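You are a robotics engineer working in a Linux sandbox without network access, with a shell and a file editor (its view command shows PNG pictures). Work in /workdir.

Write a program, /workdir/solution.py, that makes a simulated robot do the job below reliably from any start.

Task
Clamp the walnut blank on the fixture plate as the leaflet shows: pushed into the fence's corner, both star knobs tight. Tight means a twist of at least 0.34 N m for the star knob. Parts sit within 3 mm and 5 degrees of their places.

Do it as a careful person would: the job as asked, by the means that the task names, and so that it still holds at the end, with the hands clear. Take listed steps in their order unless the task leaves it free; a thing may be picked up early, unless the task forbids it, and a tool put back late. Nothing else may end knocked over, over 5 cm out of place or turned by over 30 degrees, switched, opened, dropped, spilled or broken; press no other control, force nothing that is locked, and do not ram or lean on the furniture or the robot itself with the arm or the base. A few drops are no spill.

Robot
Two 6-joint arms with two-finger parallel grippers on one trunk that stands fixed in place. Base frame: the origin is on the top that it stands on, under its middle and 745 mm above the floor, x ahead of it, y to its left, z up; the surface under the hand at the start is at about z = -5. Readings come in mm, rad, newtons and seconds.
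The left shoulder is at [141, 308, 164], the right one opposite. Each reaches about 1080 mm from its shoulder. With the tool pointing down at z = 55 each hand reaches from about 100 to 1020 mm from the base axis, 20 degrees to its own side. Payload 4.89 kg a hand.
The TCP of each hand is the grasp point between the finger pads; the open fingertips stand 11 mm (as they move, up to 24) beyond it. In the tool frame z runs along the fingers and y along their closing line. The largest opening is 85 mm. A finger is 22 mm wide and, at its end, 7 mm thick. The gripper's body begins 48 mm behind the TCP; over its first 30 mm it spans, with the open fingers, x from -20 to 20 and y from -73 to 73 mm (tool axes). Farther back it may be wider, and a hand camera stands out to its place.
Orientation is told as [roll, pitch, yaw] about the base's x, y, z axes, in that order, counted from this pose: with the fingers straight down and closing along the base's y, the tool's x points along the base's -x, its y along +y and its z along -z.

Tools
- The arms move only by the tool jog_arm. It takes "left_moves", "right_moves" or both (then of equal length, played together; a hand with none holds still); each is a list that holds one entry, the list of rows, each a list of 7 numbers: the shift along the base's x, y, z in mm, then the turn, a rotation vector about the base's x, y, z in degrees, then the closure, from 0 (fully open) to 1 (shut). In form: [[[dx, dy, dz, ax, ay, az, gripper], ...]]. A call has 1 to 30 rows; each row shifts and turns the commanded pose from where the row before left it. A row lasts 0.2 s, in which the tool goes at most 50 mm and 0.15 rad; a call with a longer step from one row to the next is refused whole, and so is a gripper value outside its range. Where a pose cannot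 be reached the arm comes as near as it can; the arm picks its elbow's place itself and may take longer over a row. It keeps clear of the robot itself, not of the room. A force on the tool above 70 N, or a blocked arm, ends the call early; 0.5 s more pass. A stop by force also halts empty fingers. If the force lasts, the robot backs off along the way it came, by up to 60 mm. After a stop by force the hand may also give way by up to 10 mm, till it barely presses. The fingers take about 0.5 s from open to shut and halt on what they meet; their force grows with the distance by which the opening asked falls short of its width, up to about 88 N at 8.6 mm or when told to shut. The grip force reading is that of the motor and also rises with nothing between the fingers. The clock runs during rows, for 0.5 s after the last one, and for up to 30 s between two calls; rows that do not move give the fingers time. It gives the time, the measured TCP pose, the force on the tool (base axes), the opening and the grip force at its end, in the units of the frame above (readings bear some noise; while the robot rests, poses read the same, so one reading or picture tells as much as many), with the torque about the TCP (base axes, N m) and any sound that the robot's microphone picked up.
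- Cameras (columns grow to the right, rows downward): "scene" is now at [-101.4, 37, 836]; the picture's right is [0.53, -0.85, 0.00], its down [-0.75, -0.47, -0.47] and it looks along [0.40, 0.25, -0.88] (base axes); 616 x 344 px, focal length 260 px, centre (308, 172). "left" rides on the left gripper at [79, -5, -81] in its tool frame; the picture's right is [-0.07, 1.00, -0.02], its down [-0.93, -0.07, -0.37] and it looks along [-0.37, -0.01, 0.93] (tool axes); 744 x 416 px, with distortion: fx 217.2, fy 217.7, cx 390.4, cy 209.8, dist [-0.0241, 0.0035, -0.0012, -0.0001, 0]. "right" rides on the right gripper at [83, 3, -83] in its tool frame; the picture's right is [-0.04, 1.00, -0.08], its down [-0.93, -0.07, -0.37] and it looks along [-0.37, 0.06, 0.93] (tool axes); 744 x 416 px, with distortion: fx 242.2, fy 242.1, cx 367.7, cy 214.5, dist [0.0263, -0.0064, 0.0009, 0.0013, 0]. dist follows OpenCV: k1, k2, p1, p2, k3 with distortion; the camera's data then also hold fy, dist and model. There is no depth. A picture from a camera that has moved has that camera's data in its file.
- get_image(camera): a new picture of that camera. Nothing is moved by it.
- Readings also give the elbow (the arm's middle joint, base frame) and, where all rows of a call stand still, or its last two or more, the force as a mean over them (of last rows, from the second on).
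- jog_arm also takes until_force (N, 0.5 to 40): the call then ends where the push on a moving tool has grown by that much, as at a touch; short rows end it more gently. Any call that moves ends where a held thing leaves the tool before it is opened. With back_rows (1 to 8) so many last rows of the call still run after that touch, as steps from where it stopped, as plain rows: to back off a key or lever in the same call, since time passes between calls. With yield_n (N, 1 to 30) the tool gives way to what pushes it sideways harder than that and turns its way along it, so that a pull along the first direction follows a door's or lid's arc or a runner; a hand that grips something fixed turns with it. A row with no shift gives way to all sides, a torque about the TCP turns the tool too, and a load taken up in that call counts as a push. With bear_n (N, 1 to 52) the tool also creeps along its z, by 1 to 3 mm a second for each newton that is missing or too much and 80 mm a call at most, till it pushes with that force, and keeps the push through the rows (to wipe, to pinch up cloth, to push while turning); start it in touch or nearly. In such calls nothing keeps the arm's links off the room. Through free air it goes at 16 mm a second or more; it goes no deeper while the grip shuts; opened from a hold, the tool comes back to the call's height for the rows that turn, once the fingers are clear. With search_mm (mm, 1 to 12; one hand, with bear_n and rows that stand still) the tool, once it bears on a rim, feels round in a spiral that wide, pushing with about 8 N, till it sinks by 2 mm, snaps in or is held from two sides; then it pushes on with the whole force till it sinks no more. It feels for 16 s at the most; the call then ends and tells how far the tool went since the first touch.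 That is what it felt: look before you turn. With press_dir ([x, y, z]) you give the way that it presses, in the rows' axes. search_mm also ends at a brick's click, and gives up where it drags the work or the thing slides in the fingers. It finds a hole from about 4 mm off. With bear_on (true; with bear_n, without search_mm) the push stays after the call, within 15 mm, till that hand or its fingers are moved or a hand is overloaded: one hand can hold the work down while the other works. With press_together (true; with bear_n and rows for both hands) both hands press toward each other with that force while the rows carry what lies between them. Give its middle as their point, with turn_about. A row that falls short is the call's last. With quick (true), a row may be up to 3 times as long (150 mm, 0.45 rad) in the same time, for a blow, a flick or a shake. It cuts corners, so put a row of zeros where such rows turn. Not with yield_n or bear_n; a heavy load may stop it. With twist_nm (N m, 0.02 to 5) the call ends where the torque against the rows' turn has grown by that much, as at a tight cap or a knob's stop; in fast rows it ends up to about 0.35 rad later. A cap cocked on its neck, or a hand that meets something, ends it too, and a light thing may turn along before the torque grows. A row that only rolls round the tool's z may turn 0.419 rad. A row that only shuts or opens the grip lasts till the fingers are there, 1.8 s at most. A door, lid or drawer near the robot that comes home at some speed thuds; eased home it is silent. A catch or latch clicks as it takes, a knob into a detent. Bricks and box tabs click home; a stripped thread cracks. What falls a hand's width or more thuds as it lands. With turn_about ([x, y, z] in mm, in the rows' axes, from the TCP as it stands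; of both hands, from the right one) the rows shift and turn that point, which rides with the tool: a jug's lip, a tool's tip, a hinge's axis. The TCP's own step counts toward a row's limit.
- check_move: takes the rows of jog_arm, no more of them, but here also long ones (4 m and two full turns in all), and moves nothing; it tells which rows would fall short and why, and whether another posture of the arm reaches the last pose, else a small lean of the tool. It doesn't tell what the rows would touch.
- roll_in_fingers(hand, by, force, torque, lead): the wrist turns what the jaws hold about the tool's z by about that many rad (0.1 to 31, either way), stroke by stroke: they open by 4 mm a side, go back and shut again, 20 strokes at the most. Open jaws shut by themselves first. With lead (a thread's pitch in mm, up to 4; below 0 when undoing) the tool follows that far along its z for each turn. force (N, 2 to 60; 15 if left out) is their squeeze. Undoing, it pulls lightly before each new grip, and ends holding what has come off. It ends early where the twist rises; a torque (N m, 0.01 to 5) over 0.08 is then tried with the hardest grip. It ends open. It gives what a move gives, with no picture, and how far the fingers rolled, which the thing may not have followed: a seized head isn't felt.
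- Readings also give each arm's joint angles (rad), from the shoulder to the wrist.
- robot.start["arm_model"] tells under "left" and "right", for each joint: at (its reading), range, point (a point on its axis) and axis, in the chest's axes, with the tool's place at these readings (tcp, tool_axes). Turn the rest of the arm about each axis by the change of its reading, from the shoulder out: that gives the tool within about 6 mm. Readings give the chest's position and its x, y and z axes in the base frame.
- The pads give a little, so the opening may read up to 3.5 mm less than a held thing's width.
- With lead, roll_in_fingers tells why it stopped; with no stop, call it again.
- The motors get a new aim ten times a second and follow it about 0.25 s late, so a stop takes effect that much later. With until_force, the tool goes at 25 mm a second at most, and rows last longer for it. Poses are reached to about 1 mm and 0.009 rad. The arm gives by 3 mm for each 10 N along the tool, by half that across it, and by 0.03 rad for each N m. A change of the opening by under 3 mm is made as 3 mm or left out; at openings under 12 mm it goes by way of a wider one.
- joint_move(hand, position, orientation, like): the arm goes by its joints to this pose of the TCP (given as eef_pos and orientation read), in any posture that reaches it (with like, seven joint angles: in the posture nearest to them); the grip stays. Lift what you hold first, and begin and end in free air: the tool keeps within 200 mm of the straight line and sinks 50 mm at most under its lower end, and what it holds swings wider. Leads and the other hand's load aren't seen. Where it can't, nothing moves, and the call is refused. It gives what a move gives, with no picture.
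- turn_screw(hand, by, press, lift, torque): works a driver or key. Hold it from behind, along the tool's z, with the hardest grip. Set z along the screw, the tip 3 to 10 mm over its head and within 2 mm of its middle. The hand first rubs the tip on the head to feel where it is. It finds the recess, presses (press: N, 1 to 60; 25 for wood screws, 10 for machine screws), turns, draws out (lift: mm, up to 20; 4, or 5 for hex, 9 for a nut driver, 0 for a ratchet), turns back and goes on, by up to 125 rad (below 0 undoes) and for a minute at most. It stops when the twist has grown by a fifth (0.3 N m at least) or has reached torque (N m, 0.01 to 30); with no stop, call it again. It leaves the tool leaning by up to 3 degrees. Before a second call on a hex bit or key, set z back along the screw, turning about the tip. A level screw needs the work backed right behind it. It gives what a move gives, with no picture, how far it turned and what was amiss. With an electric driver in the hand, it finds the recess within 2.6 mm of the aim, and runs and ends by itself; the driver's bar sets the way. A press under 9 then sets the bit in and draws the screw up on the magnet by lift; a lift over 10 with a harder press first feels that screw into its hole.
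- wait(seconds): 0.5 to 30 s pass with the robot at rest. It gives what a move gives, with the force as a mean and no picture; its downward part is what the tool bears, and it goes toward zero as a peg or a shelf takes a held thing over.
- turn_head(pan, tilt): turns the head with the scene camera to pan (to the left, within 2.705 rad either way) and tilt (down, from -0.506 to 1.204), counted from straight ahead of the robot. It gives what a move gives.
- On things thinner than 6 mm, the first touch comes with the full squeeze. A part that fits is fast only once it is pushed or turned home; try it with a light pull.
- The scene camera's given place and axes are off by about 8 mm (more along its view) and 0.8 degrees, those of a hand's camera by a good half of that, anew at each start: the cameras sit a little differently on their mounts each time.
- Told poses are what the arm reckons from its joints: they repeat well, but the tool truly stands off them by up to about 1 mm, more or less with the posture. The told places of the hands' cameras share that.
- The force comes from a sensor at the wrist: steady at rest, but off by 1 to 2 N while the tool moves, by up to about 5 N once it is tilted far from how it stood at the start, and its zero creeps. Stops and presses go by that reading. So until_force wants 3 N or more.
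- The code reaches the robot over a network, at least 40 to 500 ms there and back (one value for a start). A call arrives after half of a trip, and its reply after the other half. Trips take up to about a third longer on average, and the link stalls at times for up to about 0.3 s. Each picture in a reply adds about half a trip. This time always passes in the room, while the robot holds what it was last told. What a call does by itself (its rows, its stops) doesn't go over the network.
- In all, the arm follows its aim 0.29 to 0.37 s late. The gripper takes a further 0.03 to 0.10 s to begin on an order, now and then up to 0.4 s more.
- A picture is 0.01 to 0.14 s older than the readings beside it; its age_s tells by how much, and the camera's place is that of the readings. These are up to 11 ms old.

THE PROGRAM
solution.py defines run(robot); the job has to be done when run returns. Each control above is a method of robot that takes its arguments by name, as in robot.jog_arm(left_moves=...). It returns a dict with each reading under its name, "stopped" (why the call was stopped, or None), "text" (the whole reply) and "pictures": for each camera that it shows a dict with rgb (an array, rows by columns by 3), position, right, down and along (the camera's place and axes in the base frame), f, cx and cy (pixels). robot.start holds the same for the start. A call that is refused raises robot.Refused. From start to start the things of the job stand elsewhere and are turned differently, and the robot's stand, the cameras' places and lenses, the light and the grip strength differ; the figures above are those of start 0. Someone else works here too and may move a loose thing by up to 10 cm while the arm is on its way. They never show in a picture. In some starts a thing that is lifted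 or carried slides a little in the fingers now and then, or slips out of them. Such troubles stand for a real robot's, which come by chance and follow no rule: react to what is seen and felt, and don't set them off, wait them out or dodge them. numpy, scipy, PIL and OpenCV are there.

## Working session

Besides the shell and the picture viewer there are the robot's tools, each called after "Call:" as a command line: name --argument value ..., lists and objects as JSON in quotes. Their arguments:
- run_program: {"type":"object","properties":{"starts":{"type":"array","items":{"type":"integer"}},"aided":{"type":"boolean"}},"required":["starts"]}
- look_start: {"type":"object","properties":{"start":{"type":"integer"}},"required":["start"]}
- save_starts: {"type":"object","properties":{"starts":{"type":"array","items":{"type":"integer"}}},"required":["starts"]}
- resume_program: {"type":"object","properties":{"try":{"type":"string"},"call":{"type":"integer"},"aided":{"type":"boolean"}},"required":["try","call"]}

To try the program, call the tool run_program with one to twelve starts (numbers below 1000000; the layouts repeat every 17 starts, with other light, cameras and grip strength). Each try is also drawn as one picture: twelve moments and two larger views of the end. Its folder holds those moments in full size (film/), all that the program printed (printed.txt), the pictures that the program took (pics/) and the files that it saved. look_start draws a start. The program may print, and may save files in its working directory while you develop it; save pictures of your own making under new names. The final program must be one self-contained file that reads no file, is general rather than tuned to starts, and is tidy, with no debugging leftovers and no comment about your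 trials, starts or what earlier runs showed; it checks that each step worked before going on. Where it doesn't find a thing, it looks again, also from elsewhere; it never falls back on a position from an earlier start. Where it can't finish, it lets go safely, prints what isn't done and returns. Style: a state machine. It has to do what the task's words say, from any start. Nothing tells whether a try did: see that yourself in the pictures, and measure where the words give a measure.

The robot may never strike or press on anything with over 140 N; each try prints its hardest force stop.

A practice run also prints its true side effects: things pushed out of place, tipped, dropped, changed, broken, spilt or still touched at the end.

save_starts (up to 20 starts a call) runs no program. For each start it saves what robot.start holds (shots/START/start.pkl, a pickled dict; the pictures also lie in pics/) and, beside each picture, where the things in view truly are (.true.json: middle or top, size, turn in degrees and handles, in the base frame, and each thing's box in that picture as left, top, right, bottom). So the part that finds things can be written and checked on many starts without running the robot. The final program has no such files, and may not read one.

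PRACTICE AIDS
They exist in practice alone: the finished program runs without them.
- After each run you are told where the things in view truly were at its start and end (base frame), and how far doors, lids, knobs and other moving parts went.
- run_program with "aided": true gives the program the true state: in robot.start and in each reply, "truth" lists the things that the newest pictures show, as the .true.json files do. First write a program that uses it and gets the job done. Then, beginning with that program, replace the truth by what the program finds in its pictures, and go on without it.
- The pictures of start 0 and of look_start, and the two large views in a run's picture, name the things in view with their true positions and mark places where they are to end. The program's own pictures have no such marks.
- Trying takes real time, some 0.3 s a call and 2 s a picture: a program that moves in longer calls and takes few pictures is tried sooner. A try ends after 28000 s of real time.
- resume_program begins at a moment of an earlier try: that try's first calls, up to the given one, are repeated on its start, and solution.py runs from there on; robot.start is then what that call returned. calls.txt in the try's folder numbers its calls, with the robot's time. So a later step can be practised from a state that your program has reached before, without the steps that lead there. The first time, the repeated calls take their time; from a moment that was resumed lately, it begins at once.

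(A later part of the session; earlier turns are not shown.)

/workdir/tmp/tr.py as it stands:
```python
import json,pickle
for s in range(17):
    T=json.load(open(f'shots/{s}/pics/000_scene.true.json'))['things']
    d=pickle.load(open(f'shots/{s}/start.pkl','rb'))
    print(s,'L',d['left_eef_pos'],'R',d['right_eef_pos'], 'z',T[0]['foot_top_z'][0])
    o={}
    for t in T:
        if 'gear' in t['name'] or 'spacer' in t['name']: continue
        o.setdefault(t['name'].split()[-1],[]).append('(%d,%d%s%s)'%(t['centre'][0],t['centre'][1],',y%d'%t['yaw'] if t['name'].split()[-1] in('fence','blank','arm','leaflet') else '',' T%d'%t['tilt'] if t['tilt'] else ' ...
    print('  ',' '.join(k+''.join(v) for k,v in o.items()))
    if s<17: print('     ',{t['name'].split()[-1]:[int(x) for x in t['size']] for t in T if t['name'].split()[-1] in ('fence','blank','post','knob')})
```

View /workdir/tmp/m4.png

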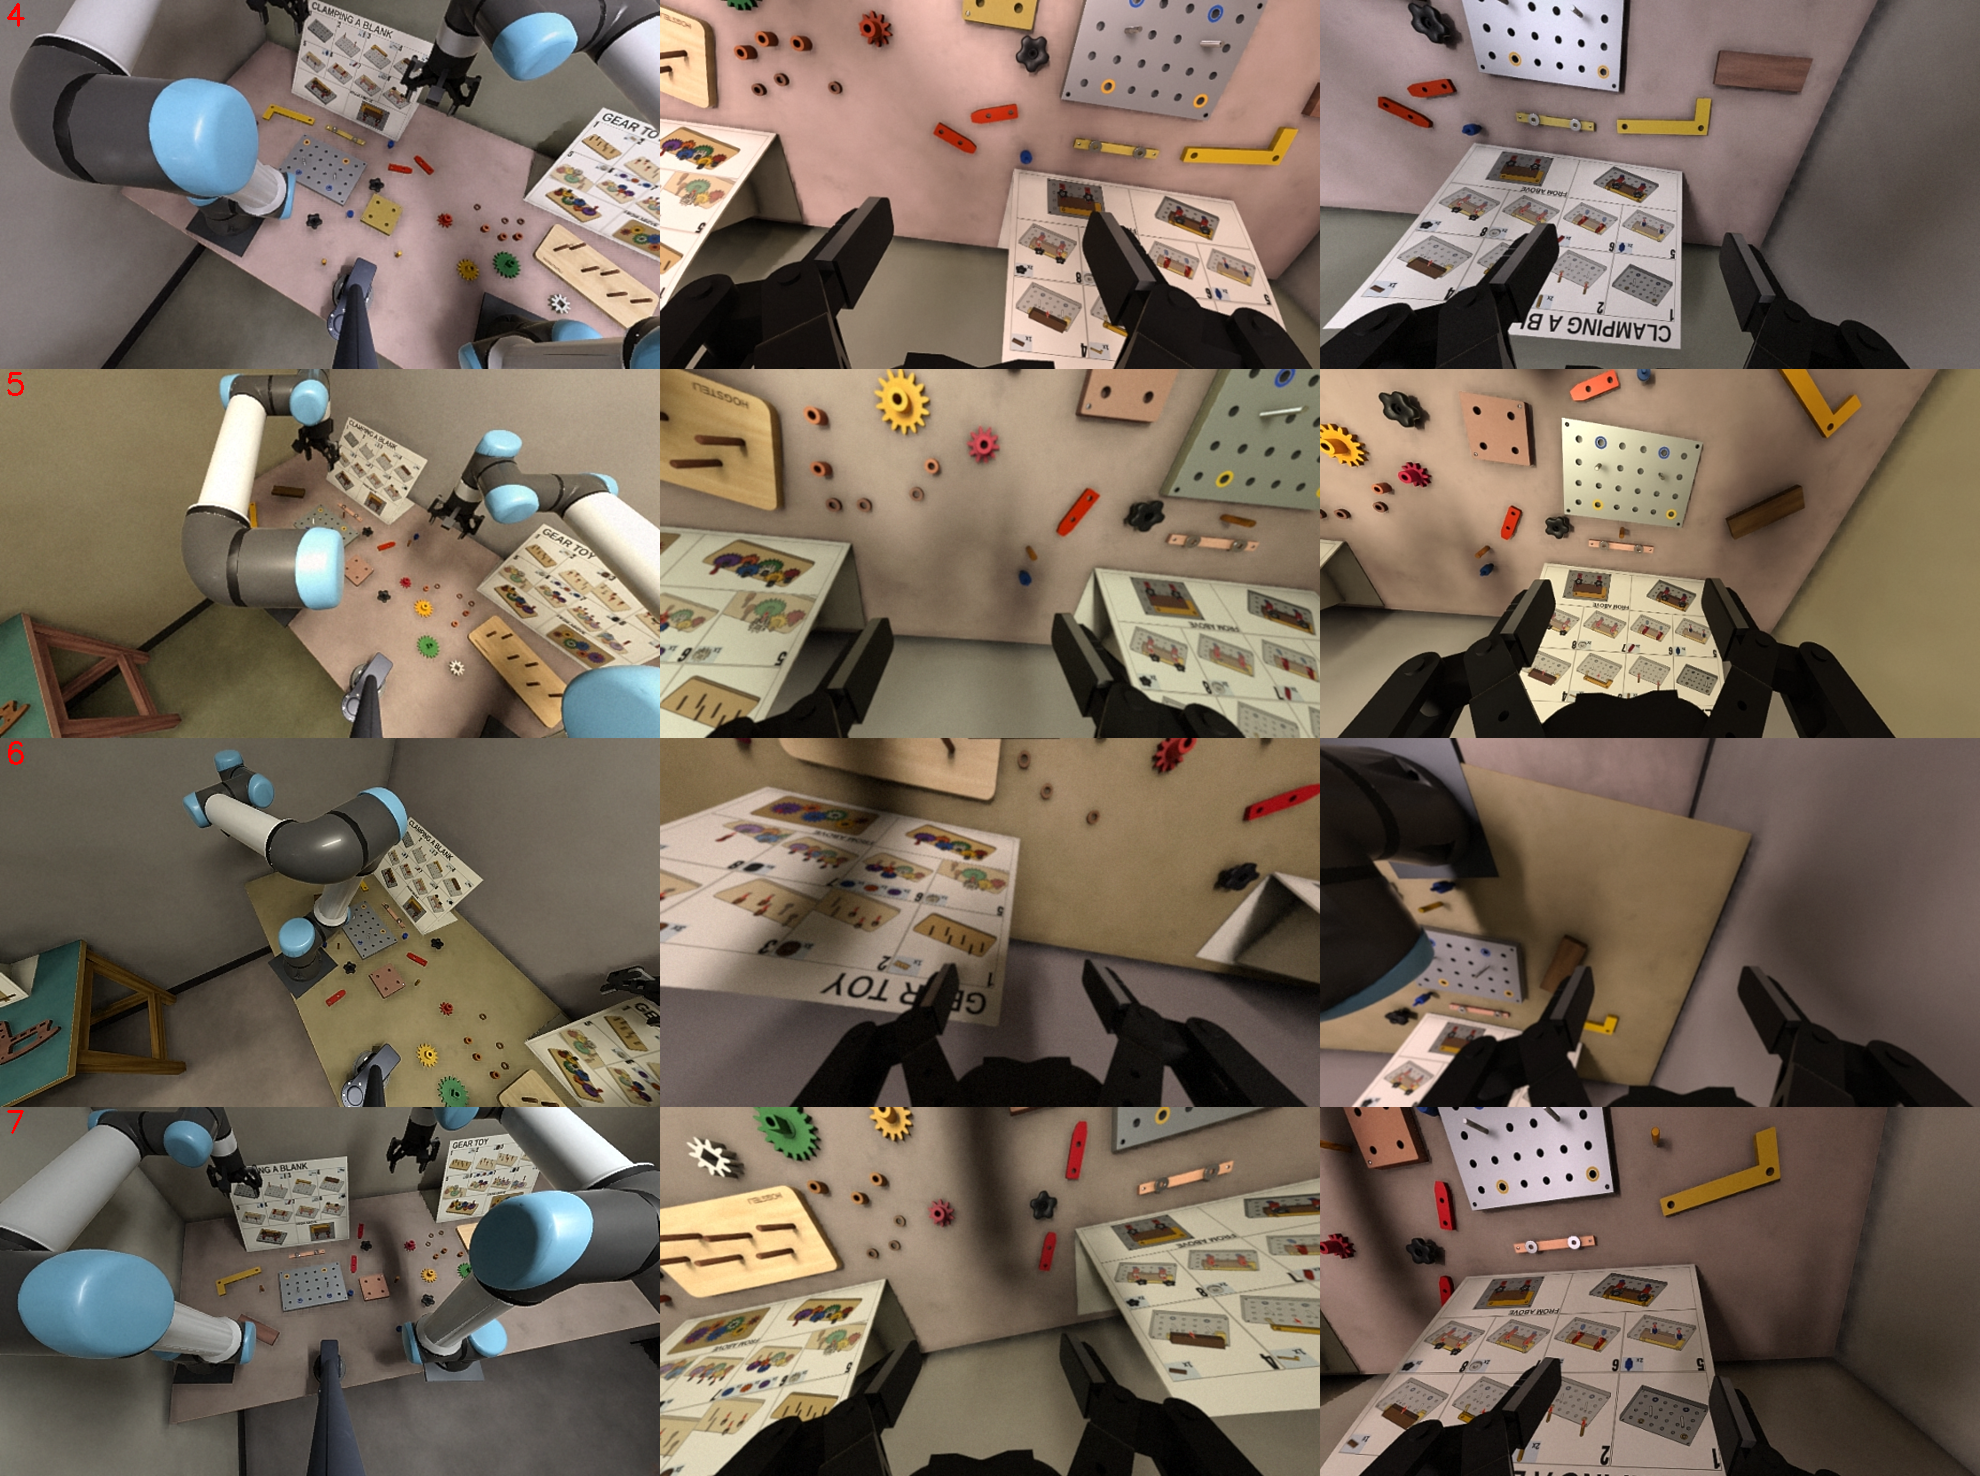

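View /workdir/tmp/m12.png

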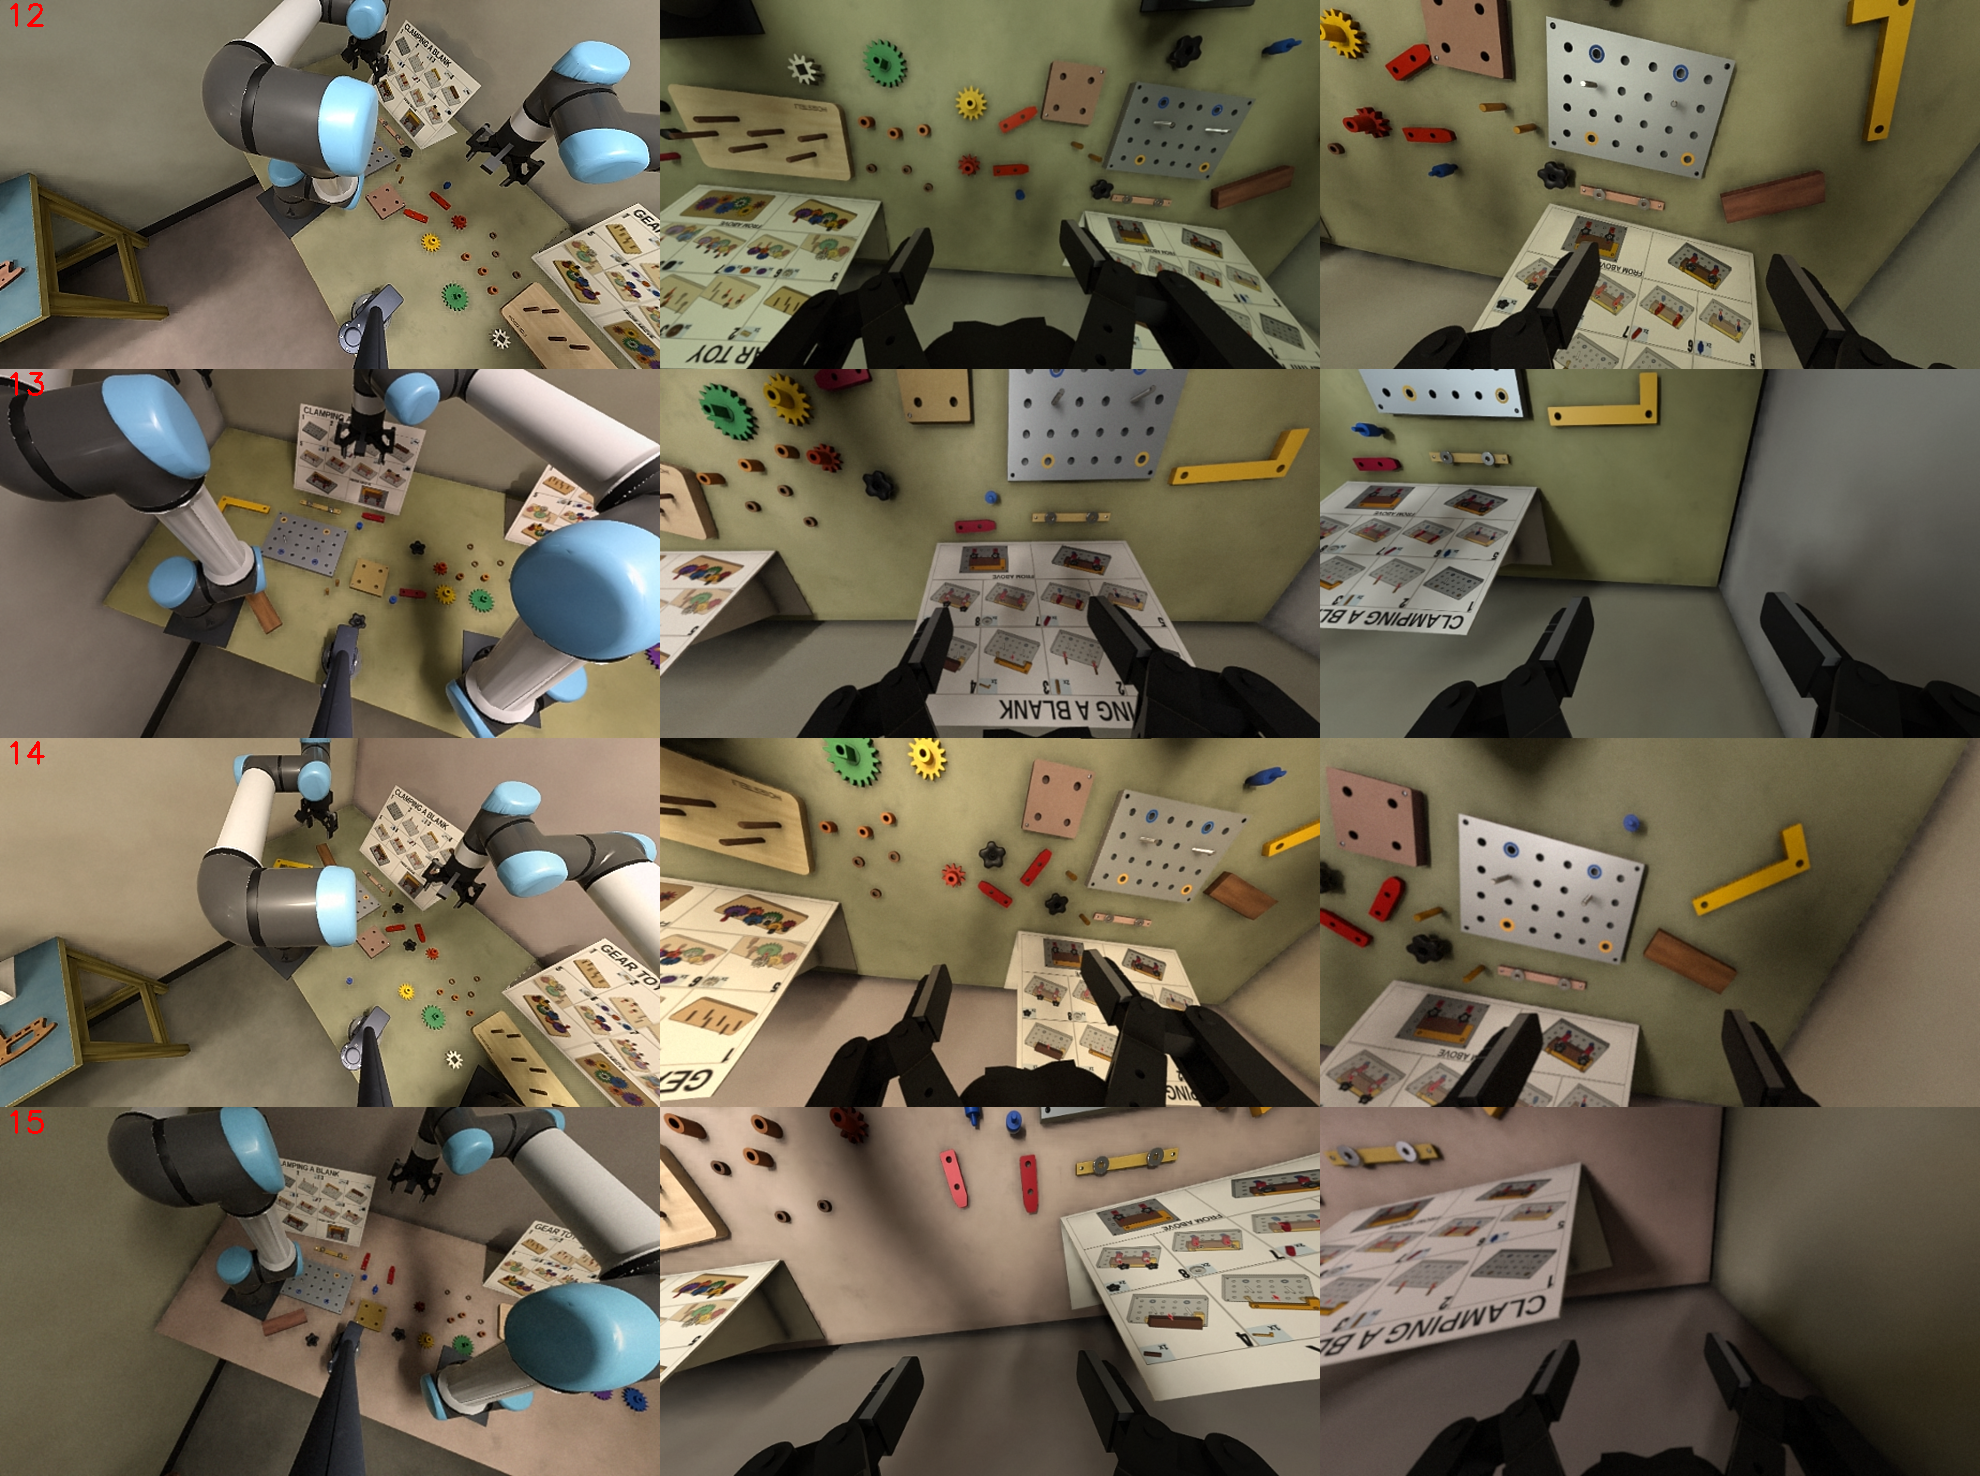

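```bash
cd /workdir; cat > solution.py <<'E'
import numpy as np, pickle
from scipy.spatial.transform import Rotation as Rot
R0=np.diag([-1.,1,-1])
class A:
    def __init__(s,robot,h):
        s.r=robot;s.h=h;s.upd(robot.start);s.g=0
    def upd(s,o):
        s.o=o;s.p=np.array(o[s.h+'_eef_pos']);s.R=Rot.from_euler('xyz',o[s.h+'_orientation'])
    def go(s,p,rpy,g=None,**k):
        if g is not None:s.g=g
        d=np.array(p)-s.p; rv=(Rot.from_euler('xyz',rpy,degrees=True)*s.R.inv()).as_rotvec()
        n=int(max(np.linalg.norm(d)/40,np.linalg.norm(rv)/0.14))+1
        o=s.r.jog_arm(**{s.h+'_moves':[[list(map(float,[*(d/n),*np.degrees(rv/n),s.g]))]*n]},**k)
        s.upd(o);print(o['text'],list(o.keys()),list(o['pictures']));return o
def run(robot):
    L=A(robot,'left');R=A(robot,'right')
    R.go([400,-300,350],[0,0,0])
    L.go([483,560,300],[0,0,0])
    L.go([520,380,260],[0,-30,-12],1)
    o=robot.get_image(camera='left');print(o['text'],list(o.keys()))
    for dy in (100,0,-100):
        L.go([590+dy*.2,360+dy,270],[0,-30,-12],1)
        robot.get_image(camera='left')
    for dy in (-100,0,100):
        L.go([580+dy*.2,360+dy,170],[0,-30,-12],1)
        robot.get_image(camera='left')
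    for dy in (90,-90):
        L.go([570+dy*.2,360+dy,100],[0,-25,-12],1)
        robot.get_image(camera='left')
E
```

```text
(no output)
```

Call:
run_program --starts '[0]' --aided true

```text
start 0: the program ran to its end; ended at 20 s after 20 calls; force stops 0; side effects: none; picture: runs/003_start0/film.png
truly, at the start (base frame, mm): corner fence middle [498.0, 606.0, 0.0], turned -106.0 degrees; walnut blank middle [401.0, 698.0, 3.0], turned 83.0 degrees; locating pin middle [484.0, 181.0, 14.0], turned 125.0 degrees; heel post middle [46.0, 91.0, 15.0], turned 105.0 degrees; clamp arm middle [431.0, 203.0, -1.0], turned -38.0 degrees; thick washer middle [526.0, 414.0, 5.0], turned 168.0 degrees; locating pin middle [499.0, 64.0, 14.0], turned 31.0 degrees; heel post middle [489.0, 253.0, 15.0], turned -160.0 degrees; clamp arm middle [431.0, 112.0, -1.0], turned 66.0 degrees; thick washer middle [509.0, 336.0, 5.0], turned 168.0 degrees; star knob middle [328.0, 50.0, 6.0], turned 145.0 degrees; fixture leaflet middle [673.0, 341.0, 121.0], turned -102.0 degrees; red gear middle [310.0, -41.0, 12.0], turned 148.0 degrees; short spacer middle [371.0, -121.0, -2.0], turned 153.0 degrees; short spacer middle [404.0, -155.0, -2.0], turned -149.0 degrees; tall spacer middle [289.0, -121.0, 5.0], turned -164.0 degrees
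truly, at the end (base frame, mm): corner fence middle [498.0, 606.0, 0.0], turned -106.0 degrees; locating pin middle [484.0, 181.0, 14.0], turned 125.0 degrees; heel post middle [46.0, 91.0, 15.0], turned 105.0 degrees; clamp arm middle [431.0, 203.0, -1.0], turned -38.0 degrees; thick washer middle [526.0, 414.0, 5.0], turned 168.0 degrees; locating pin middle [499.0, 64.0, 14.0], turned 31.0 degrees; heel post middle [489.0, 253.0, 15.0], turned -160.0 degrees; clamp arm middle [431.0, 112.0, -1.0], turned 66.0 degrees; thick washer middle [509.0, 336.0, 5.0], turned 168.0 degrees; star knob middle [328.0, 50.0, 6.0], turned 145.0 degrees; star knob middle [193.0, 361.0, 6.0], turned -165.0 degrees; fixture leaflet middle [673.0, 341.0, 121.0], turned -102.0 degrees; gear toy leaflet middle [498.0, -460.0, 121.0], turned -102.0 degrees; short spacer middle [393.0, -213.0, -2.0], turned 136.0 degrees; tall spacer middle [292.0, -216.0, 5.0], turned 168.0 degrees; short spacer middle [404.0, -155.0, -2.0], turned -149.0 degrees
h', 'pictures'] []
clock: 17.6
left_eef_pos: [588.2, 449.6, 100.3]
left_orientation: [0.005, -0.438, -0.204]
left_force: [-0.1, -0.6, 0.3]
left_ft_torque: [0.13, 0.02, 0.08]
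left_finger_gap: 0.0
left_gripper_force: 70.0
left_joint angles: [-0.431, 0.15, 0.0, 2.295, 2.808, 1.321, -0.588]
left_elbow: [119.9, 439.9, 583.9]
right_eef_pos: [400.1, -300.1, 350.8]
right_orientation: [0.0, 0.0, 0.0]
right_force: [-0.2, 0.6, -0.4]
right_ft_torque: [-0.08, -0.01, -0.01]
right_finger_gap: 85.2
right_gripper_force: 0.1
right_joint angles: [-0.042, -0.375, 0.0, 1.861, 1.487, 1.571, -0.042]
right_elbow: [-94.7, -406.1, 559.0]
left joints allow a turn about the tool's z of: [2.443, -3.665]
chest position: [-0.0, 0.1, 164.1]
chest axes: [[1.0, 0.0, 0.0], [0.0, 1.0, 0.0], [0.0, 0.0, 1.0]]
head pan, tilt: [0.564, 1.082] ['stopped', 'text', 'clock', 'left_eef_pos', 'left_orientation', 'left_force', 'left_ft_torque', 'left_finger_gap', 'left_gripper_force', 'left_joint angles', 'left_elbow', 'right_eef_pos', 'right_orientation', 'right_force', 'right_ft_torque', 'right_finger_gap', 'right_gripper_force', 'right_joint angles', 'right_elbow', "left joints allow a turn about the tool's z of", 'chest position', 'chest axes', 'head pan, tilt', 'truth', 'pictures'] []
clock: 19.7
left_eef_pos: [552.1, 270.4, 99.7]
left_orientation: [-0.001, -0.438, -0.215]
left_force: [0.2, 0.0, 0.1]
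left_ft_torque: [0.04, 0.04, 0.0]
left_finger_gap: 0.0
left_gripper_force: 70.3
left_joint angles: [-0.017, 0.133, 0.0, 2.34, 2.901, 1.473, -0.209]
left_elbow: [116.0, 414.2, 585.1]
right_eef_pos: [400.1, -300.2, 350.7]
right_orientation: [0.0, 0.0, 0.0]
right_force: [-0.1, 0.6, -0.2]
right_ft_torque: [-0.08, 0.0, 0.0]
right_finger_gap: 85.2
right_gripper_force: 0.1
right_joint angles: [-0.042, -0.375, 0.0, 1.861, 1.485, 1.571, -0.042]
right_elbow: [-94.7, -406.1, 559.0]
left joints allow a turn about the tool's z of: [2.793, -3.142]
chest position: [-0.0, 0.1, 164.1]
chest axes: [[1.0, 0.0, 0.0], [0.0, 1.0, 0.0], [0.0, 0.0, 1.0]]
head pan, tilt: [0.564, 1.082] ['stopped', 'text', 'clock', 'left_eef_pos', 'left_orientation', 'left_force', 'left_ft_torque', 'left_finger_gap', 'left_gripper_force', 'left_joint angles', 'left_elbow', 'right_eef_pos', 'right_orientation', 'right_force', 'right_ft_torque', 'right_finger_gap', 'right_gripper_force', 'right_joint angles', 'right_elbow', "left joints allow a turn about the tool's z of", 'chest position', 'chest axes', 'head pan, tilt', 'truth', 'pictures'] []
```

```bash
cd /workdir; ls runs/003_start0 runs/003_start0/pics; cat runs/003_start0/calls.txt | cut -c1-200 | head -8; cat > tmp/grid.py <<'E'
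import cv2,numpy as np,sys
# usage: grid.py out cols scale rot files...
out,cols,sc,rot=sys.argv[1],int(sys.argv[2]),float(sys.argv[3]),int(sys.argv[4])
ims=[]
for f in sys.argv[5:]:
    i=cv2.imread(f)
    if rot: i=i[::-1,::-1].copy()
    i=cv2.resize(i,(int(744*sc),int(416*sc)),interpolation=cv2.INTER_CUBIC if sc>1 else cv2.INTER_AREA)
    cv2.putText(i,f.split('/')[-1][:-4],(4,14),0,.5,(0,0,255),1)
    ims.append(i)
while len(ims)%cols: ims.append(ims[0]*0)
cv2.imwrite(out,np.vstack([np.hstack(ims[i:i+cols]) for i in range(0,len(ims),cols)]))
E
python3 tmp/grid.py tmp/a.png 3 0.9 1 runs/003_start0/pics/0[0-9][0-9]_left.png
```

```text
runs/003_start0:
calls.txt
film
film.png
pics
printed.txt
solution.py

runs/003_start0/pics:
000_left.json
000_left.png
000_right.json
000_right.png
000_scene.json
000_scene.png
005_left.json
005_left.png
007_left.json
007_left.png
009_left.json
009_left.png
012_left.json
012_left.png
014_left.json
014_left.png
016_left.json
016_left.png
018_left.json
018_left.png
021_left.json
021_left.png
023_left.json
023_left.png
1 3.0 s jog_arm
2 4.2 s jog_arm
3 6.0 s jog_arm
4 6.2 s get_image
5 7.9 s jog_arm
6 8.0 s get_image
7 9.5 s jog_arm
8 9.7 s get_image
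```

View /workdir/tmp/a.png

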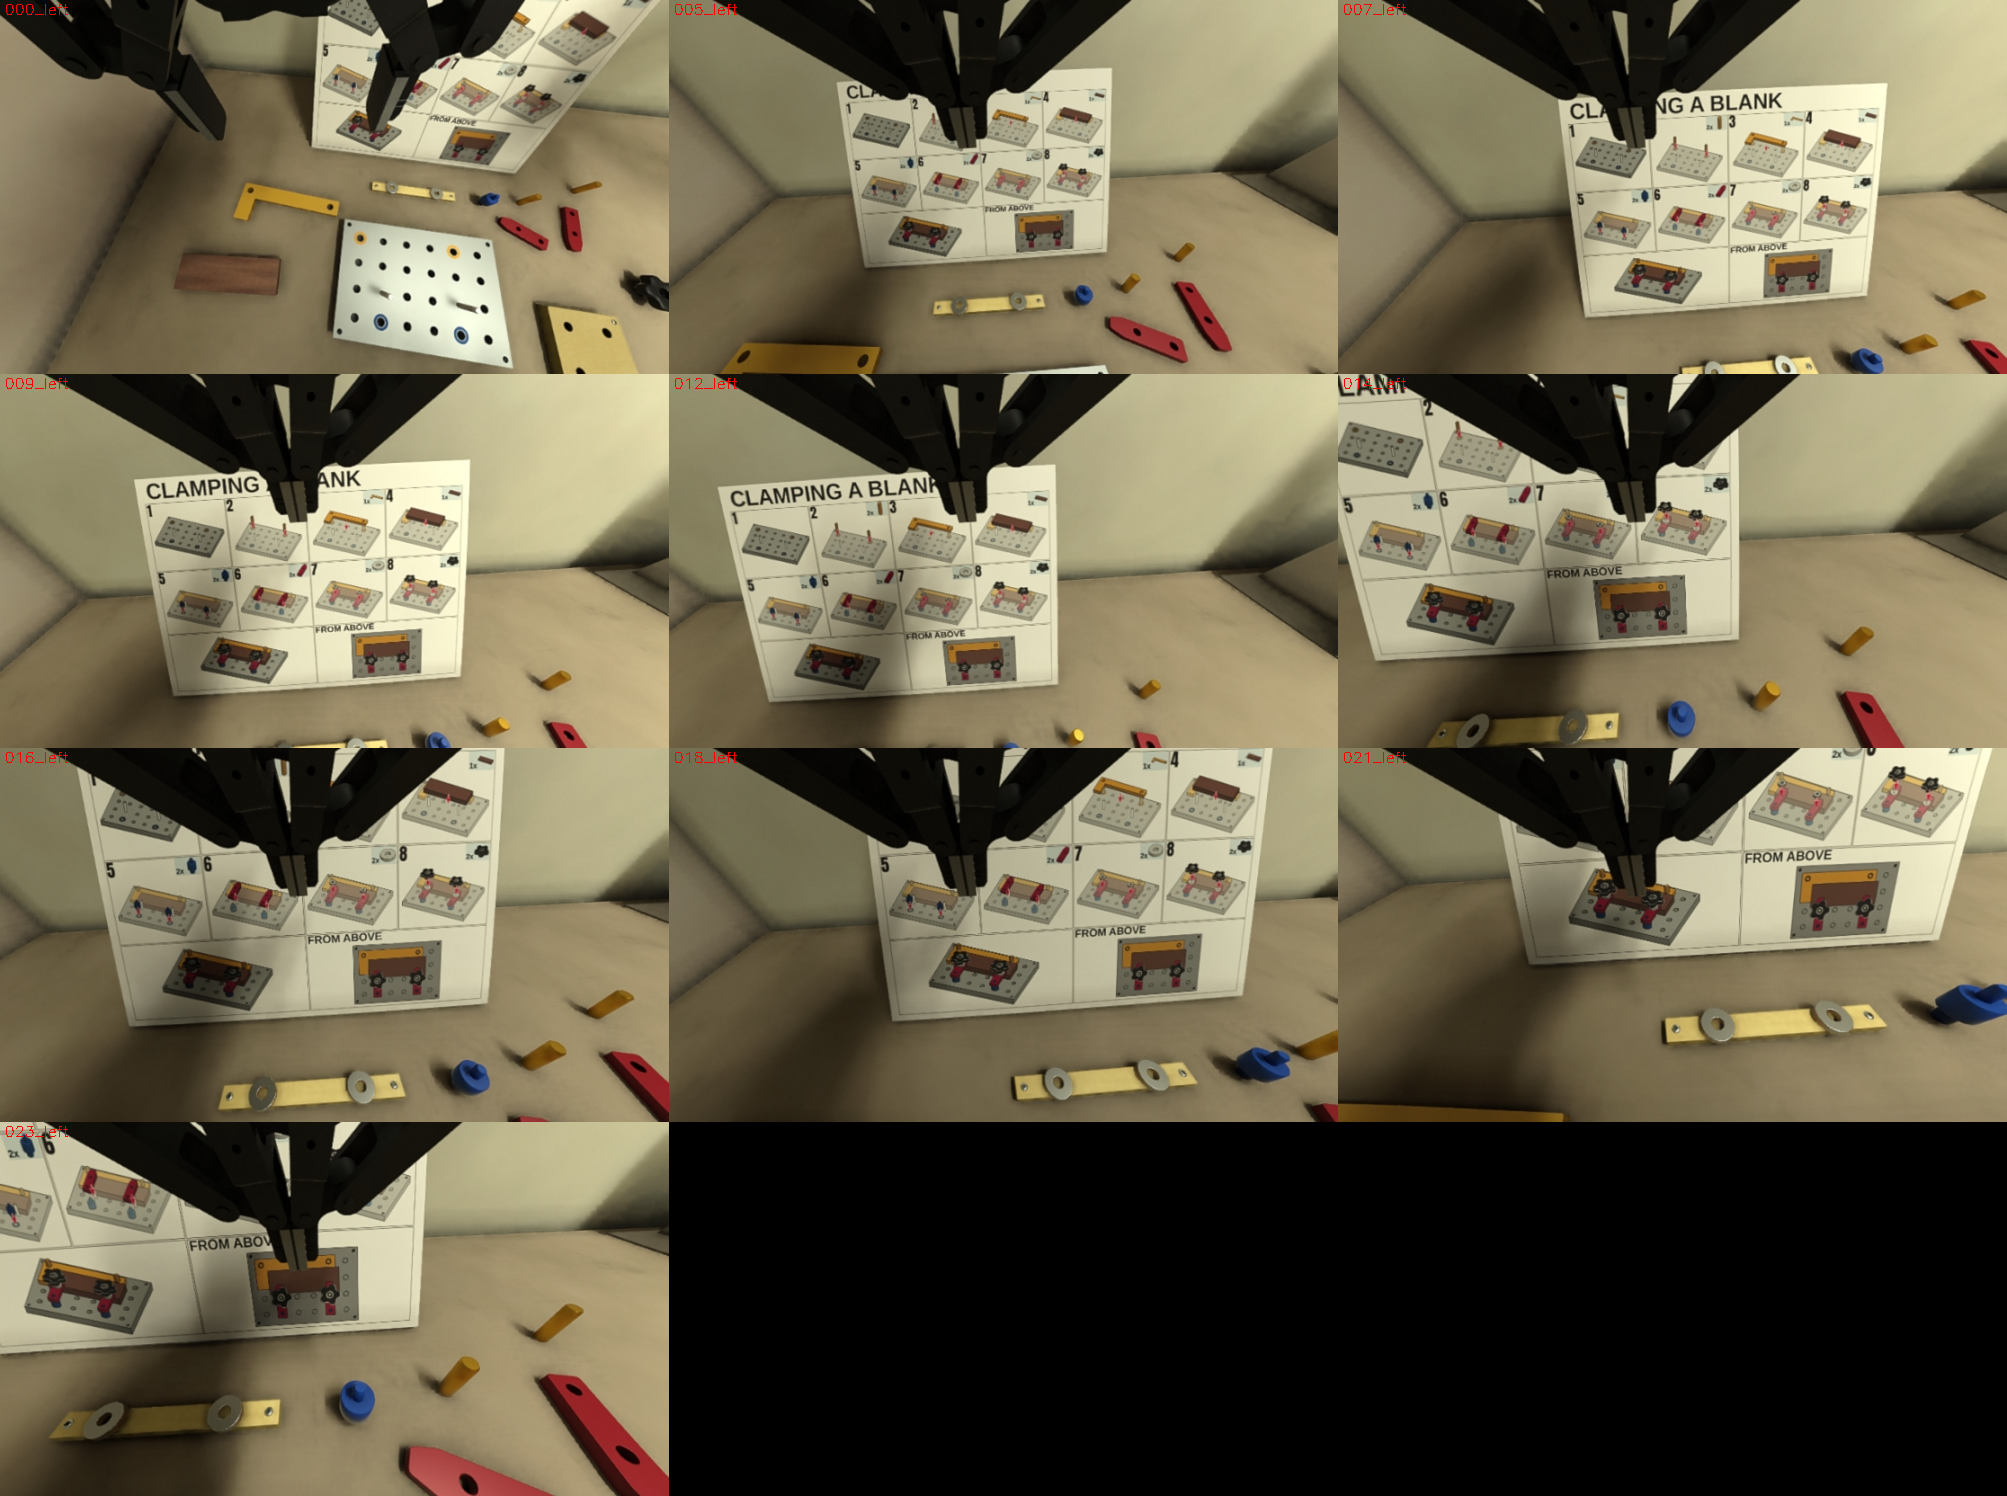

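View /workdir/runs/003_start0/film.png

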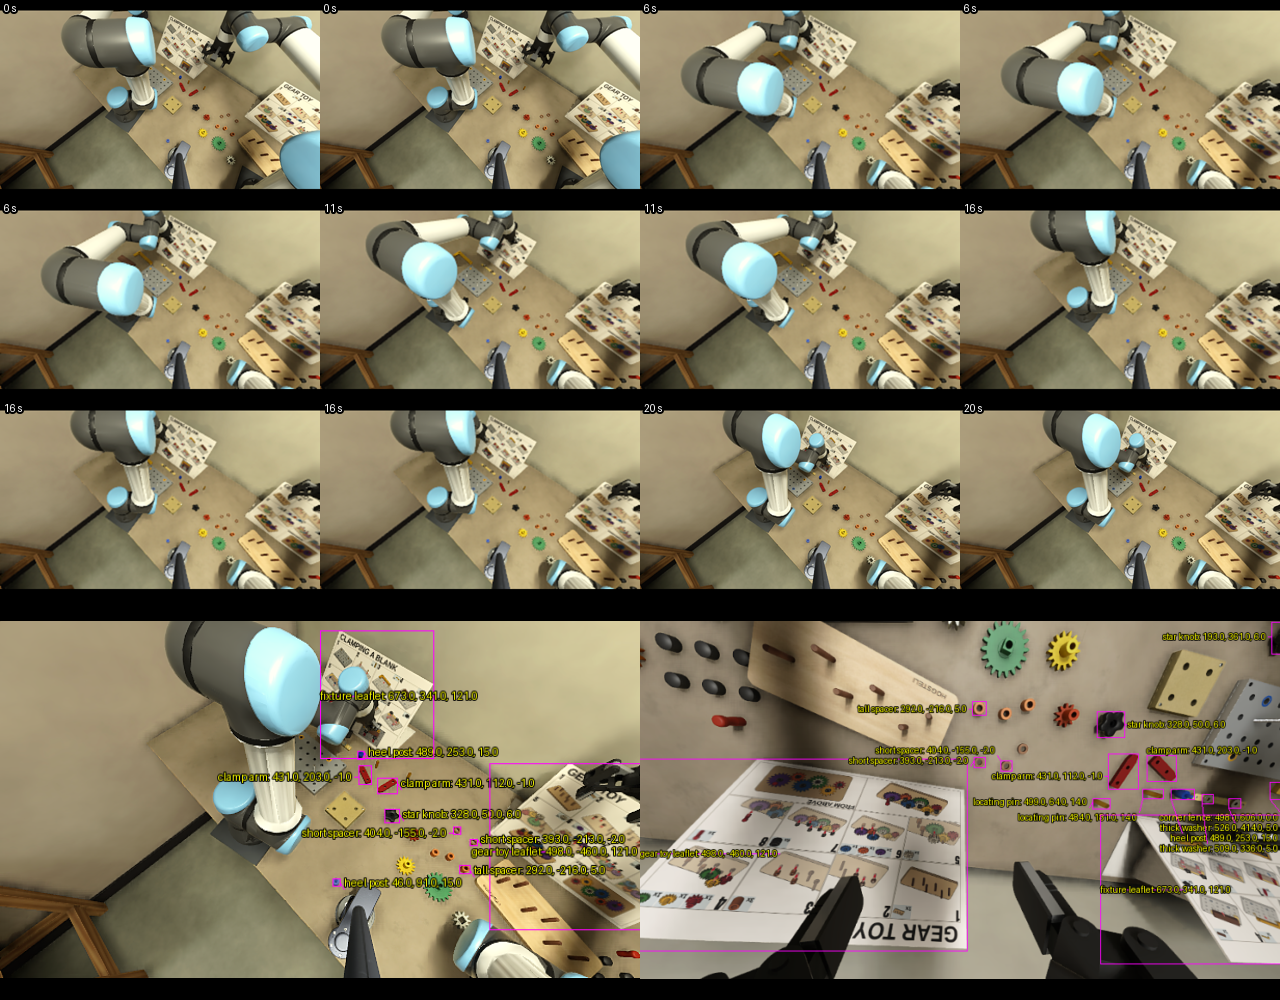

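Call:
save_starts --starts '[17,18,19,20,21,22,23,24,25,26,27,28,29,30,31,32,33,49,66,100015]'

```text
shots/17: start.pkl, pics/000_scene.true.json, pics/000_right.true.json, pics/000_left.true.json
shots/18: start.pkl, pics/000_scene.true.json, pics/000_right.true.json, pics/000_left.true.json
shots/19: start.pkl, pics/000_scene.true.json, pics/000_right.true.json, pics/000_left.true.json
shots/20: start.pkl, pics/000_scene.true.json, pics/000_right.true.json, pics/000_left.true.json
shots/21: start.pkl, pics/000_scene.true.json, pics/000_right.true.json, pics/000_left.true.json
shots/22: start.pkl, pics/000_scene.true.json, pics/000_right.true.json, pics/000_left.true.json
shots/23: start.pkl, pics/000_scene.true.json, pics/000_right.true.json, pics/000_left.true.json
shots/24: start.pkl, pics/000_scene.true.json, pics/000_right.true.json, pics/000_left.true.json
shots/25: start.pkl, pics/000_scene.true.json, pics/000_right.true.json, pics/000_left.true.json
shots/26: start.pkl, pics/000_scene.true.json, pics/000_right.true.json, pics/000_left.true.json
shots/27: start.pkl, pics/000_scene.true.json, pics/000_right.true.json, pics/000_left.true.json
shots/28: start.pkl, pics/000_scene.true.json, pics/000_right.true.json, pics/000_left.true.json
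shots/29: start.pkl, pics/000_scene.true.json, pics/000_right.true.json, pics/000_left.true.json
shots/30: start.pkl, pics/000_scene.true.json, pics/000_right.true.json, pics/000_left.true.json
shots/31: start.pkl, pics/000_scene.true.json, pics/000_right.true.json, pics/000_left.true.json
shots/32: start.pkl, pics/000_scene.true.json, pics/000_right.true.json, pics/000_left.true.json
shots/33: start.pkl, pics/000_scene.true.json, pics/000_right.true.json, pics/000_left.true.json
shots/49: start.pkl, pics/000_scene.true.json, pics/000_right.true.json, pics/000_left.true.json
shots/66: start.pkl, pics/000_scene.true.json, pics/000_right.true.json, pics/000_left.true.json
shots/100015: start.pkl, pics/000_scene.true.json, pics/000_right.true.json, pics/000_left.true.json
```

```bash
cd /workdir
sed -i 's/for s in range(17)/import sys\nfor s in map(int,sys.argv[1:])/; s/if s<17: //' tmp/tr.py; python3 tmp/tr.py 17 18 32 49 66
```

```text
17 L [368.1, 556.8, 275.1] R [472.2, 49.9, 291.0] z -5.0
   fence(498,606,y-106) blank(401,698,y83) pin(484,181)(499,64) post(46,91)(489,253) arm(431,203,y-38)(431,113,y66) washer(526,414)(509,336) knob(328,50)(193,361)
      {'fence': [176, 67, 11], 'blank': [157, 52, 17], 'post': [20, 20, 41], 'knob': [47, 48, 23]}
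18 L [446.3, 536.7, 316.0] R [474.3, 19.3, 314.6] z -1.0
   fence(262,744,y-69) blank(477,751,y76) pin(515,592)(412,297) post(503,245) arm(501,351,y170)(456,193,y-66) washer(543,501)(534,422) knob(372,98)(511,84)
      {'fence': [185, 70, 12], 'blank': [166, 55, 18], 'post': [21, 21, 43], 'knob': [50, 51, 24]}
32 L [337.9, 491.2, 289.3] R [386.6, 39.0, 313.4] z -9.0
   fence(208,438,y-53) blank(-11,248,y-46) pin(274,334)(162,44) post(281,41)(243,-19 T90) arm(360,63,y-86)(345,-54,y-79) washer(332,251)(339,172) knob(-30,123)(122,-157) leaflet(465,323,y-80)
      {'fence': [185, 70, 12], 'blank': [165, 54, 18], 'post': [21, 21, 43], 'knob': [50, 51, 24]}
49 L [412.5, 480.8, 271.6] R [473.7, 28.1, 317.8] z -9.0
   fence(208,438,y-53) blank(-11,248,y-46) pin(274,334)(162,44) post(281,41)(235,-17 T90) arm(360,63,y-86)(345,-54,y-79) washer(332,251)(339,172) knob(-30,123)(122,-157) leaflet(465,323,y-80)
      {'fence': [185, 70, 12], 'blank': [165, 54, 18], 'post': [21, 21, 43], 'knob': [50, 51, 24]}
66 L [476.9, 631.9, 319.3] R [385.4, 48.8, 338.0] z -9.0
   fence(208,438,y-53) blank(-11,248,y-46) pin(274,334) post(281,41)(243,-22 T90) arm(360,63,y-86)(345,-54,y-79) washer(332,251)(339,172) knob(-30,123)(122,-157) leaflet(465,323,y-80)
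      {'fence': [185, 70, 12], 'blank': [165, 54, 18], 'post': [21, 21, 43], 'knob': [50, 51, 24]}
```

```bash
cd /workdir; cat > tmp/base.py <<'E'
import numpy as np, pickle, time
from scipy.spatial.transform import Rotation as Rot
R0=np.diag([-1.,1,-1])
LOG=[]
class A:
    def __init__(s,robot,h):
        s.r=robot;s.h=h;s.upd(robot.start);s.g=0
    def upd(s,o):
        s.o=o;s.p=np.array(o[s.h+'_eef_pos']);s.R=Rot.from_euler('xyz',o[s.h+'_orientation'])
    def say(s,tag=''):
        o=s.o;h=s.h
        known=('clock','left_','right_','chest','head pan','left joints','right joints')
        extra=[l for l in o['text'].split('\n') if not l.startswith(known)]
        print(tag,o['clock'],s.p,np.round(np.degrees(o[h+'_orientation']),1),'F',o[h+'_force'],'T',o[h+'_ft_torque'],'gap',o[h+'_finger_gap'],o[h+'_gripper_force'],o['stopped'],extra)
    def rows(s,rows,tag='',**k):
        o=s.r.jog_arm(**{s.h+'_moves':[[list(map(float,r)) for r in rows]]},**k)
        s.upd(o);s.say(tag);return o
    def go(s,p,rpy,g=None,n=None,**k):
        if g is not None:s.g=g
        d=np.array(p)-s.p; rv=(Rot.from_euler('xyz',rpy,degrees=True)*s.R.inv()).as_rotvec()
        n=n or int(max(np.linalg.norm(d)/40,np.linalg.norm(rv)/0.14))+1
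        return s.rows([[*(d/n),*np.degrees(rv/n),s.g]]*n,str(np.round(p,1))+str(rpy),**k)
    def pic(s,tag=''):
        o=s.r.get_image(camera=s.h);s.upd(o)
        LOG.append(dict(tag=tag,hand=s.h,o=o))
        return o
def dump(): pickle.dump(LOG,open('log.pkl','wb'))
E
cat tmp/base.py > solution.py; cat >> solution.py <<'E'
def run(robot):
    L=A(robot,'left');R=A(robot,'right')
    R.go([400,-300,350],[0,0,0])
    L.go([430,500,200],[0,0,0])
    for p,o in [((430,400,150),(0,0,0)),((400,400,100),(0,0,-12)),((370,440,130),(0,0,70)),((330,400,130),(0,0,150)),((370,440,200),(0,0,40)),((370,370,130),(0,0,-90)),((380,400,90),(0,-30,-100)),((400,400,200),(0,15,-12))]:
        L.go(p,o);L.pic('plate')
    for p,o in [((489,253,120),(0,0,-12)),((489,253,55),(0,0,-12)),((489,253,25),(0,0,-12)),((489,253,30),(0,-30,-12)),((489,253,70),(0,0,-12))]:
        L.go(p,o);L.pic('post')
    for p,o in [((484,181,70),(0,0,-12)),((484,181,25),(0,0,-12)),((484,181,30),(0,-30,-12)),((484,181,70),(0,0,-12))]:
        L.go(p,o);L.pic('pin')
    for p,o in [((431,203,70),(0,0,-12)),((470,203,70),(0,15,-12)),((431,112,70),(0,0,-24)),((431,112,25),(0,0,-24)),((431,112,70),(0,0,-24))]:
        L.go(p,o);L.pic('arm')
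    for p,o in [((328,50,80),(0,0,-50)),((360,20,60),(0,20,-50)),((328,50,40),(0,0,-50)),((328,50,35),(0,-32,-30)),((328,50,120),(0,0,-30))]:
        L.go(p,o);L.pic('knob')
    for p,o in [((290,170,80),(0,0,-30)),((400,300,130),(0,0,-12)),((509,336,80),(0,0,-12)),((509,336,25),(0,0,-12)),((509,336,100),(0,0,-12))]:
        L.go(p,o);L.pic('washer')
    for p,o in [((520,606,100),(0,0,-12)),((520,606,50),(0,10,-12)),((498,606,50),(0,0,70)),((420,698,70),(0,0,0)),((401,698,50),(0,0,70))]:
        L.go(p,o);L.pic('fence')
    L.go((401,698,250),(0,0,20))
    for g in (.2,.4,.6,.7,.8,.9,1):
        L.rows([[0,0,0,0,0,0,g]]);L.pic('grip')
    o=robot.check_move(left_moves=[[[-280,-200,-220,0,0,0,0]]]);print(o)
    o=robot.check_move(left_moves=[[[-50,-50,-50,0,0,0,0]]*5]);print(o)
    o=robot.check_move(left_moves=[[[50,-50,-5,0,0,0,0]]*3]);print(o)
    dump()
E
```

```text
(no output)
```

Call:
run_program --starts '[0]' --aided true

```text
start 0: the program crashed; ended at 6 s after 4 calls; force stops 0; side effects: none; picture: runs/005_start0/film.png
truly, at the start (base frame, mm): corner fence middle [498.0, 606.0, 0.0], turned -106.0 degrees; walnut blank middle [401.0, 698.0, 3.0], turned 83.0 degrees; locating pin middle [484.0, 181.0, 14.0], turned 125.0 degrees; heel post middle [46.0, 91.0, 15.0], turned 105.0 degrees; clamp arm middle [431.0, 203.0, -1.0], turned -38.0 degrees; thick washer middle [526.0, 414.0, 5.0], turned 168.0 degrees; locating pin middle [499.0, 64.0, 14.0], turned 31.0 degrees; heel post middle [489.0, 253.0, 15.0], turned -160.0 degrees; clamp arm middle [431.0, 112.0, -1.0], turned 66.0 degrees; thick washer middle [509.0, 336.0, 5.0], turned 168.0 degrees; star knob middle [328.0, 50.0, 6.0], turned 145.0 degrees;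 fixture leaflet middle [673.0, 341.0, 121.0], turned -102.0 degrees; red gear middle [310.0, -41.0, 12.0], turned 148.0 degrees; short spacer middle [371.0, -121.0, -2.0], turned 153.0 degrees; short spacer middle [404.0, -155.0, -2.0], turned -149.0 degrees; tall spacer middle [289.0, -121.0, 5.0], turned -164.0 degrees
truly, at the end (base frame, mm): corner fence middle [498.0, 606.0, 0.0], turned -106.0 degrees; walnut blank middle [401.0, 698.0, 3.0], turned 83.0 degrees; locating pin middle [484.0, 181.0, 14.0], turned 125.0 degrees; heel post middle [46.0, 91.0, 15.0], turned 105.0 degrees; clamp arm middle [431.0, 203.0, -1.0], turned -38.0 degrees; thick washer middle [526.0, 414.0, 5.0], turned 168.0 degrees; locating pin middle [499.0, 64.0, 14.0], turned 31.0 degrees; heel post middle [489.0, 253.0, 15.0], turned -160.0 degrees; clamp arm middle [431.0, 112.0, -1.0], turned 66.0 degrees; thick washer middle [509.0, 336.0, 5.0], turned 168.0 degrees; star knob middle [328.0, 50.0, 6.0], turned 145.0 degrees; star knob middle [193.0, 361.0, 6.0], turned -165.0 degrees; fixture leaflet middle [673.0, 341.0, 121.0], turned -102.0 degrees; gear toy leaflet middle [498.0, -460.0, 121.0], turned -102.0 degrees; short spacer middle [393.0, -213.0, -2.0], turned 136.0 degrees; tall spacer middle [292.0, -216.0, 5.0], turned 168.0 degrees
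[ 400 -300  350][0, 0, 0] 3.0 [ 399.9 -299.7  350.6] [0.1 0.  0. ] F [-0.1, -0.2, -0.5] T [0.01, 0.0, 0.01] gap 85.2 0.0 None []
[430 500 200][0, 0, 0] 4.4 [430.  500.7 199.7] [ 0.1 -0.1  0. ] F [0.6, -0.1, 0.0] T [0.04, 0.1, -0.01] gap 85.2 0.0 None []
[430 400 150](0, 0, 0) 5.8 [429.7 398.8 150. ] [0.2 0.  0. ] F [-0.3, 0.1, 0.1] T [-0.02, -0.01, 0.01] gap 85.2 0.1 None []
Traceback (most recent call last):
  File "solution.py", line 33, in run
    L.go(p,o);L.pic('plate')
              ~~~~~^^^^^^^^^
  File "solution.py", line 24, in pic
    o=s.r.get_image(camera=s.h);s.upd(o)
                                ~~~~~^^^
  File "solution.py", line 9, in upd
    s.o=o;s.p=np.array(o[s.h+'_eef_pos']);s.R=Rot.from_euler('xyz',o[s.h+'_orientation'])
                       ~^^^^^^^^^^^^^^^^
KeyError: 'left_eef_pos'
```

```bash
cd /workdir; d=$(ls -d runs/* | tail -1); ls $d; head -14 $d/printed.txt | cut -c1-200; ls $d/pics/*left.png | wc -l
```

```text
calls.txt
film
film.png
pics
printed.txt
solution.py
[ 400 -300  350][0, 0, 0] 3.0 [ 399.9 -299.7  350.6] [0.1 0.  0. ] F [-0.1, -0.2, -0.5] T [0.01, 0.0, 0.01] gap 85.2 0.0 None []
[430 500 200][0, 0, 0] 4.4 [430.  500.7 199.7] [ 0.1 -0.1  0. ] F [0.6, -0.1, 0.0] T [0.04, 0.1, -0.01] gap 85.2 0.0 None []
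[430 400 150](0, 0, 0) 5.8 [429.7 398.8 150. ] [0.2 0.  0. ] F [-0.3, 0.1, 0.1] T [-0.02, -0.01, 0.01] gap 85.2 0.1 None []
Traceback (most recent call last):
  File "solution.py", line 33, in run
    L.go(p,o);L.pic('plate')
              ~~~~~^^^^^^^^^
  File "solution.py", line 24, in pic
    o=s.r.get_image(camera=s.h);s.upd(o)
                                ~~~~~^^^
2
```

```bash
cd /workdir; python3 - <<'E'
for f in ('tmp/base.py','solution.py'):
    s=open(f).read()
    s=s.replace("o=s.r.get_image(camera=s.h);s.upd(o)\n","s.upd(s.r.wait(seconds=0.5));s.say('  wait');o=s.r.get_image(camera=s.h)\n").replace("hand=s.h,o=o)","hand=s.h,o=o,r=s.o)")
    open(f,'w').write(s)
E
```

```text
(no output)
```

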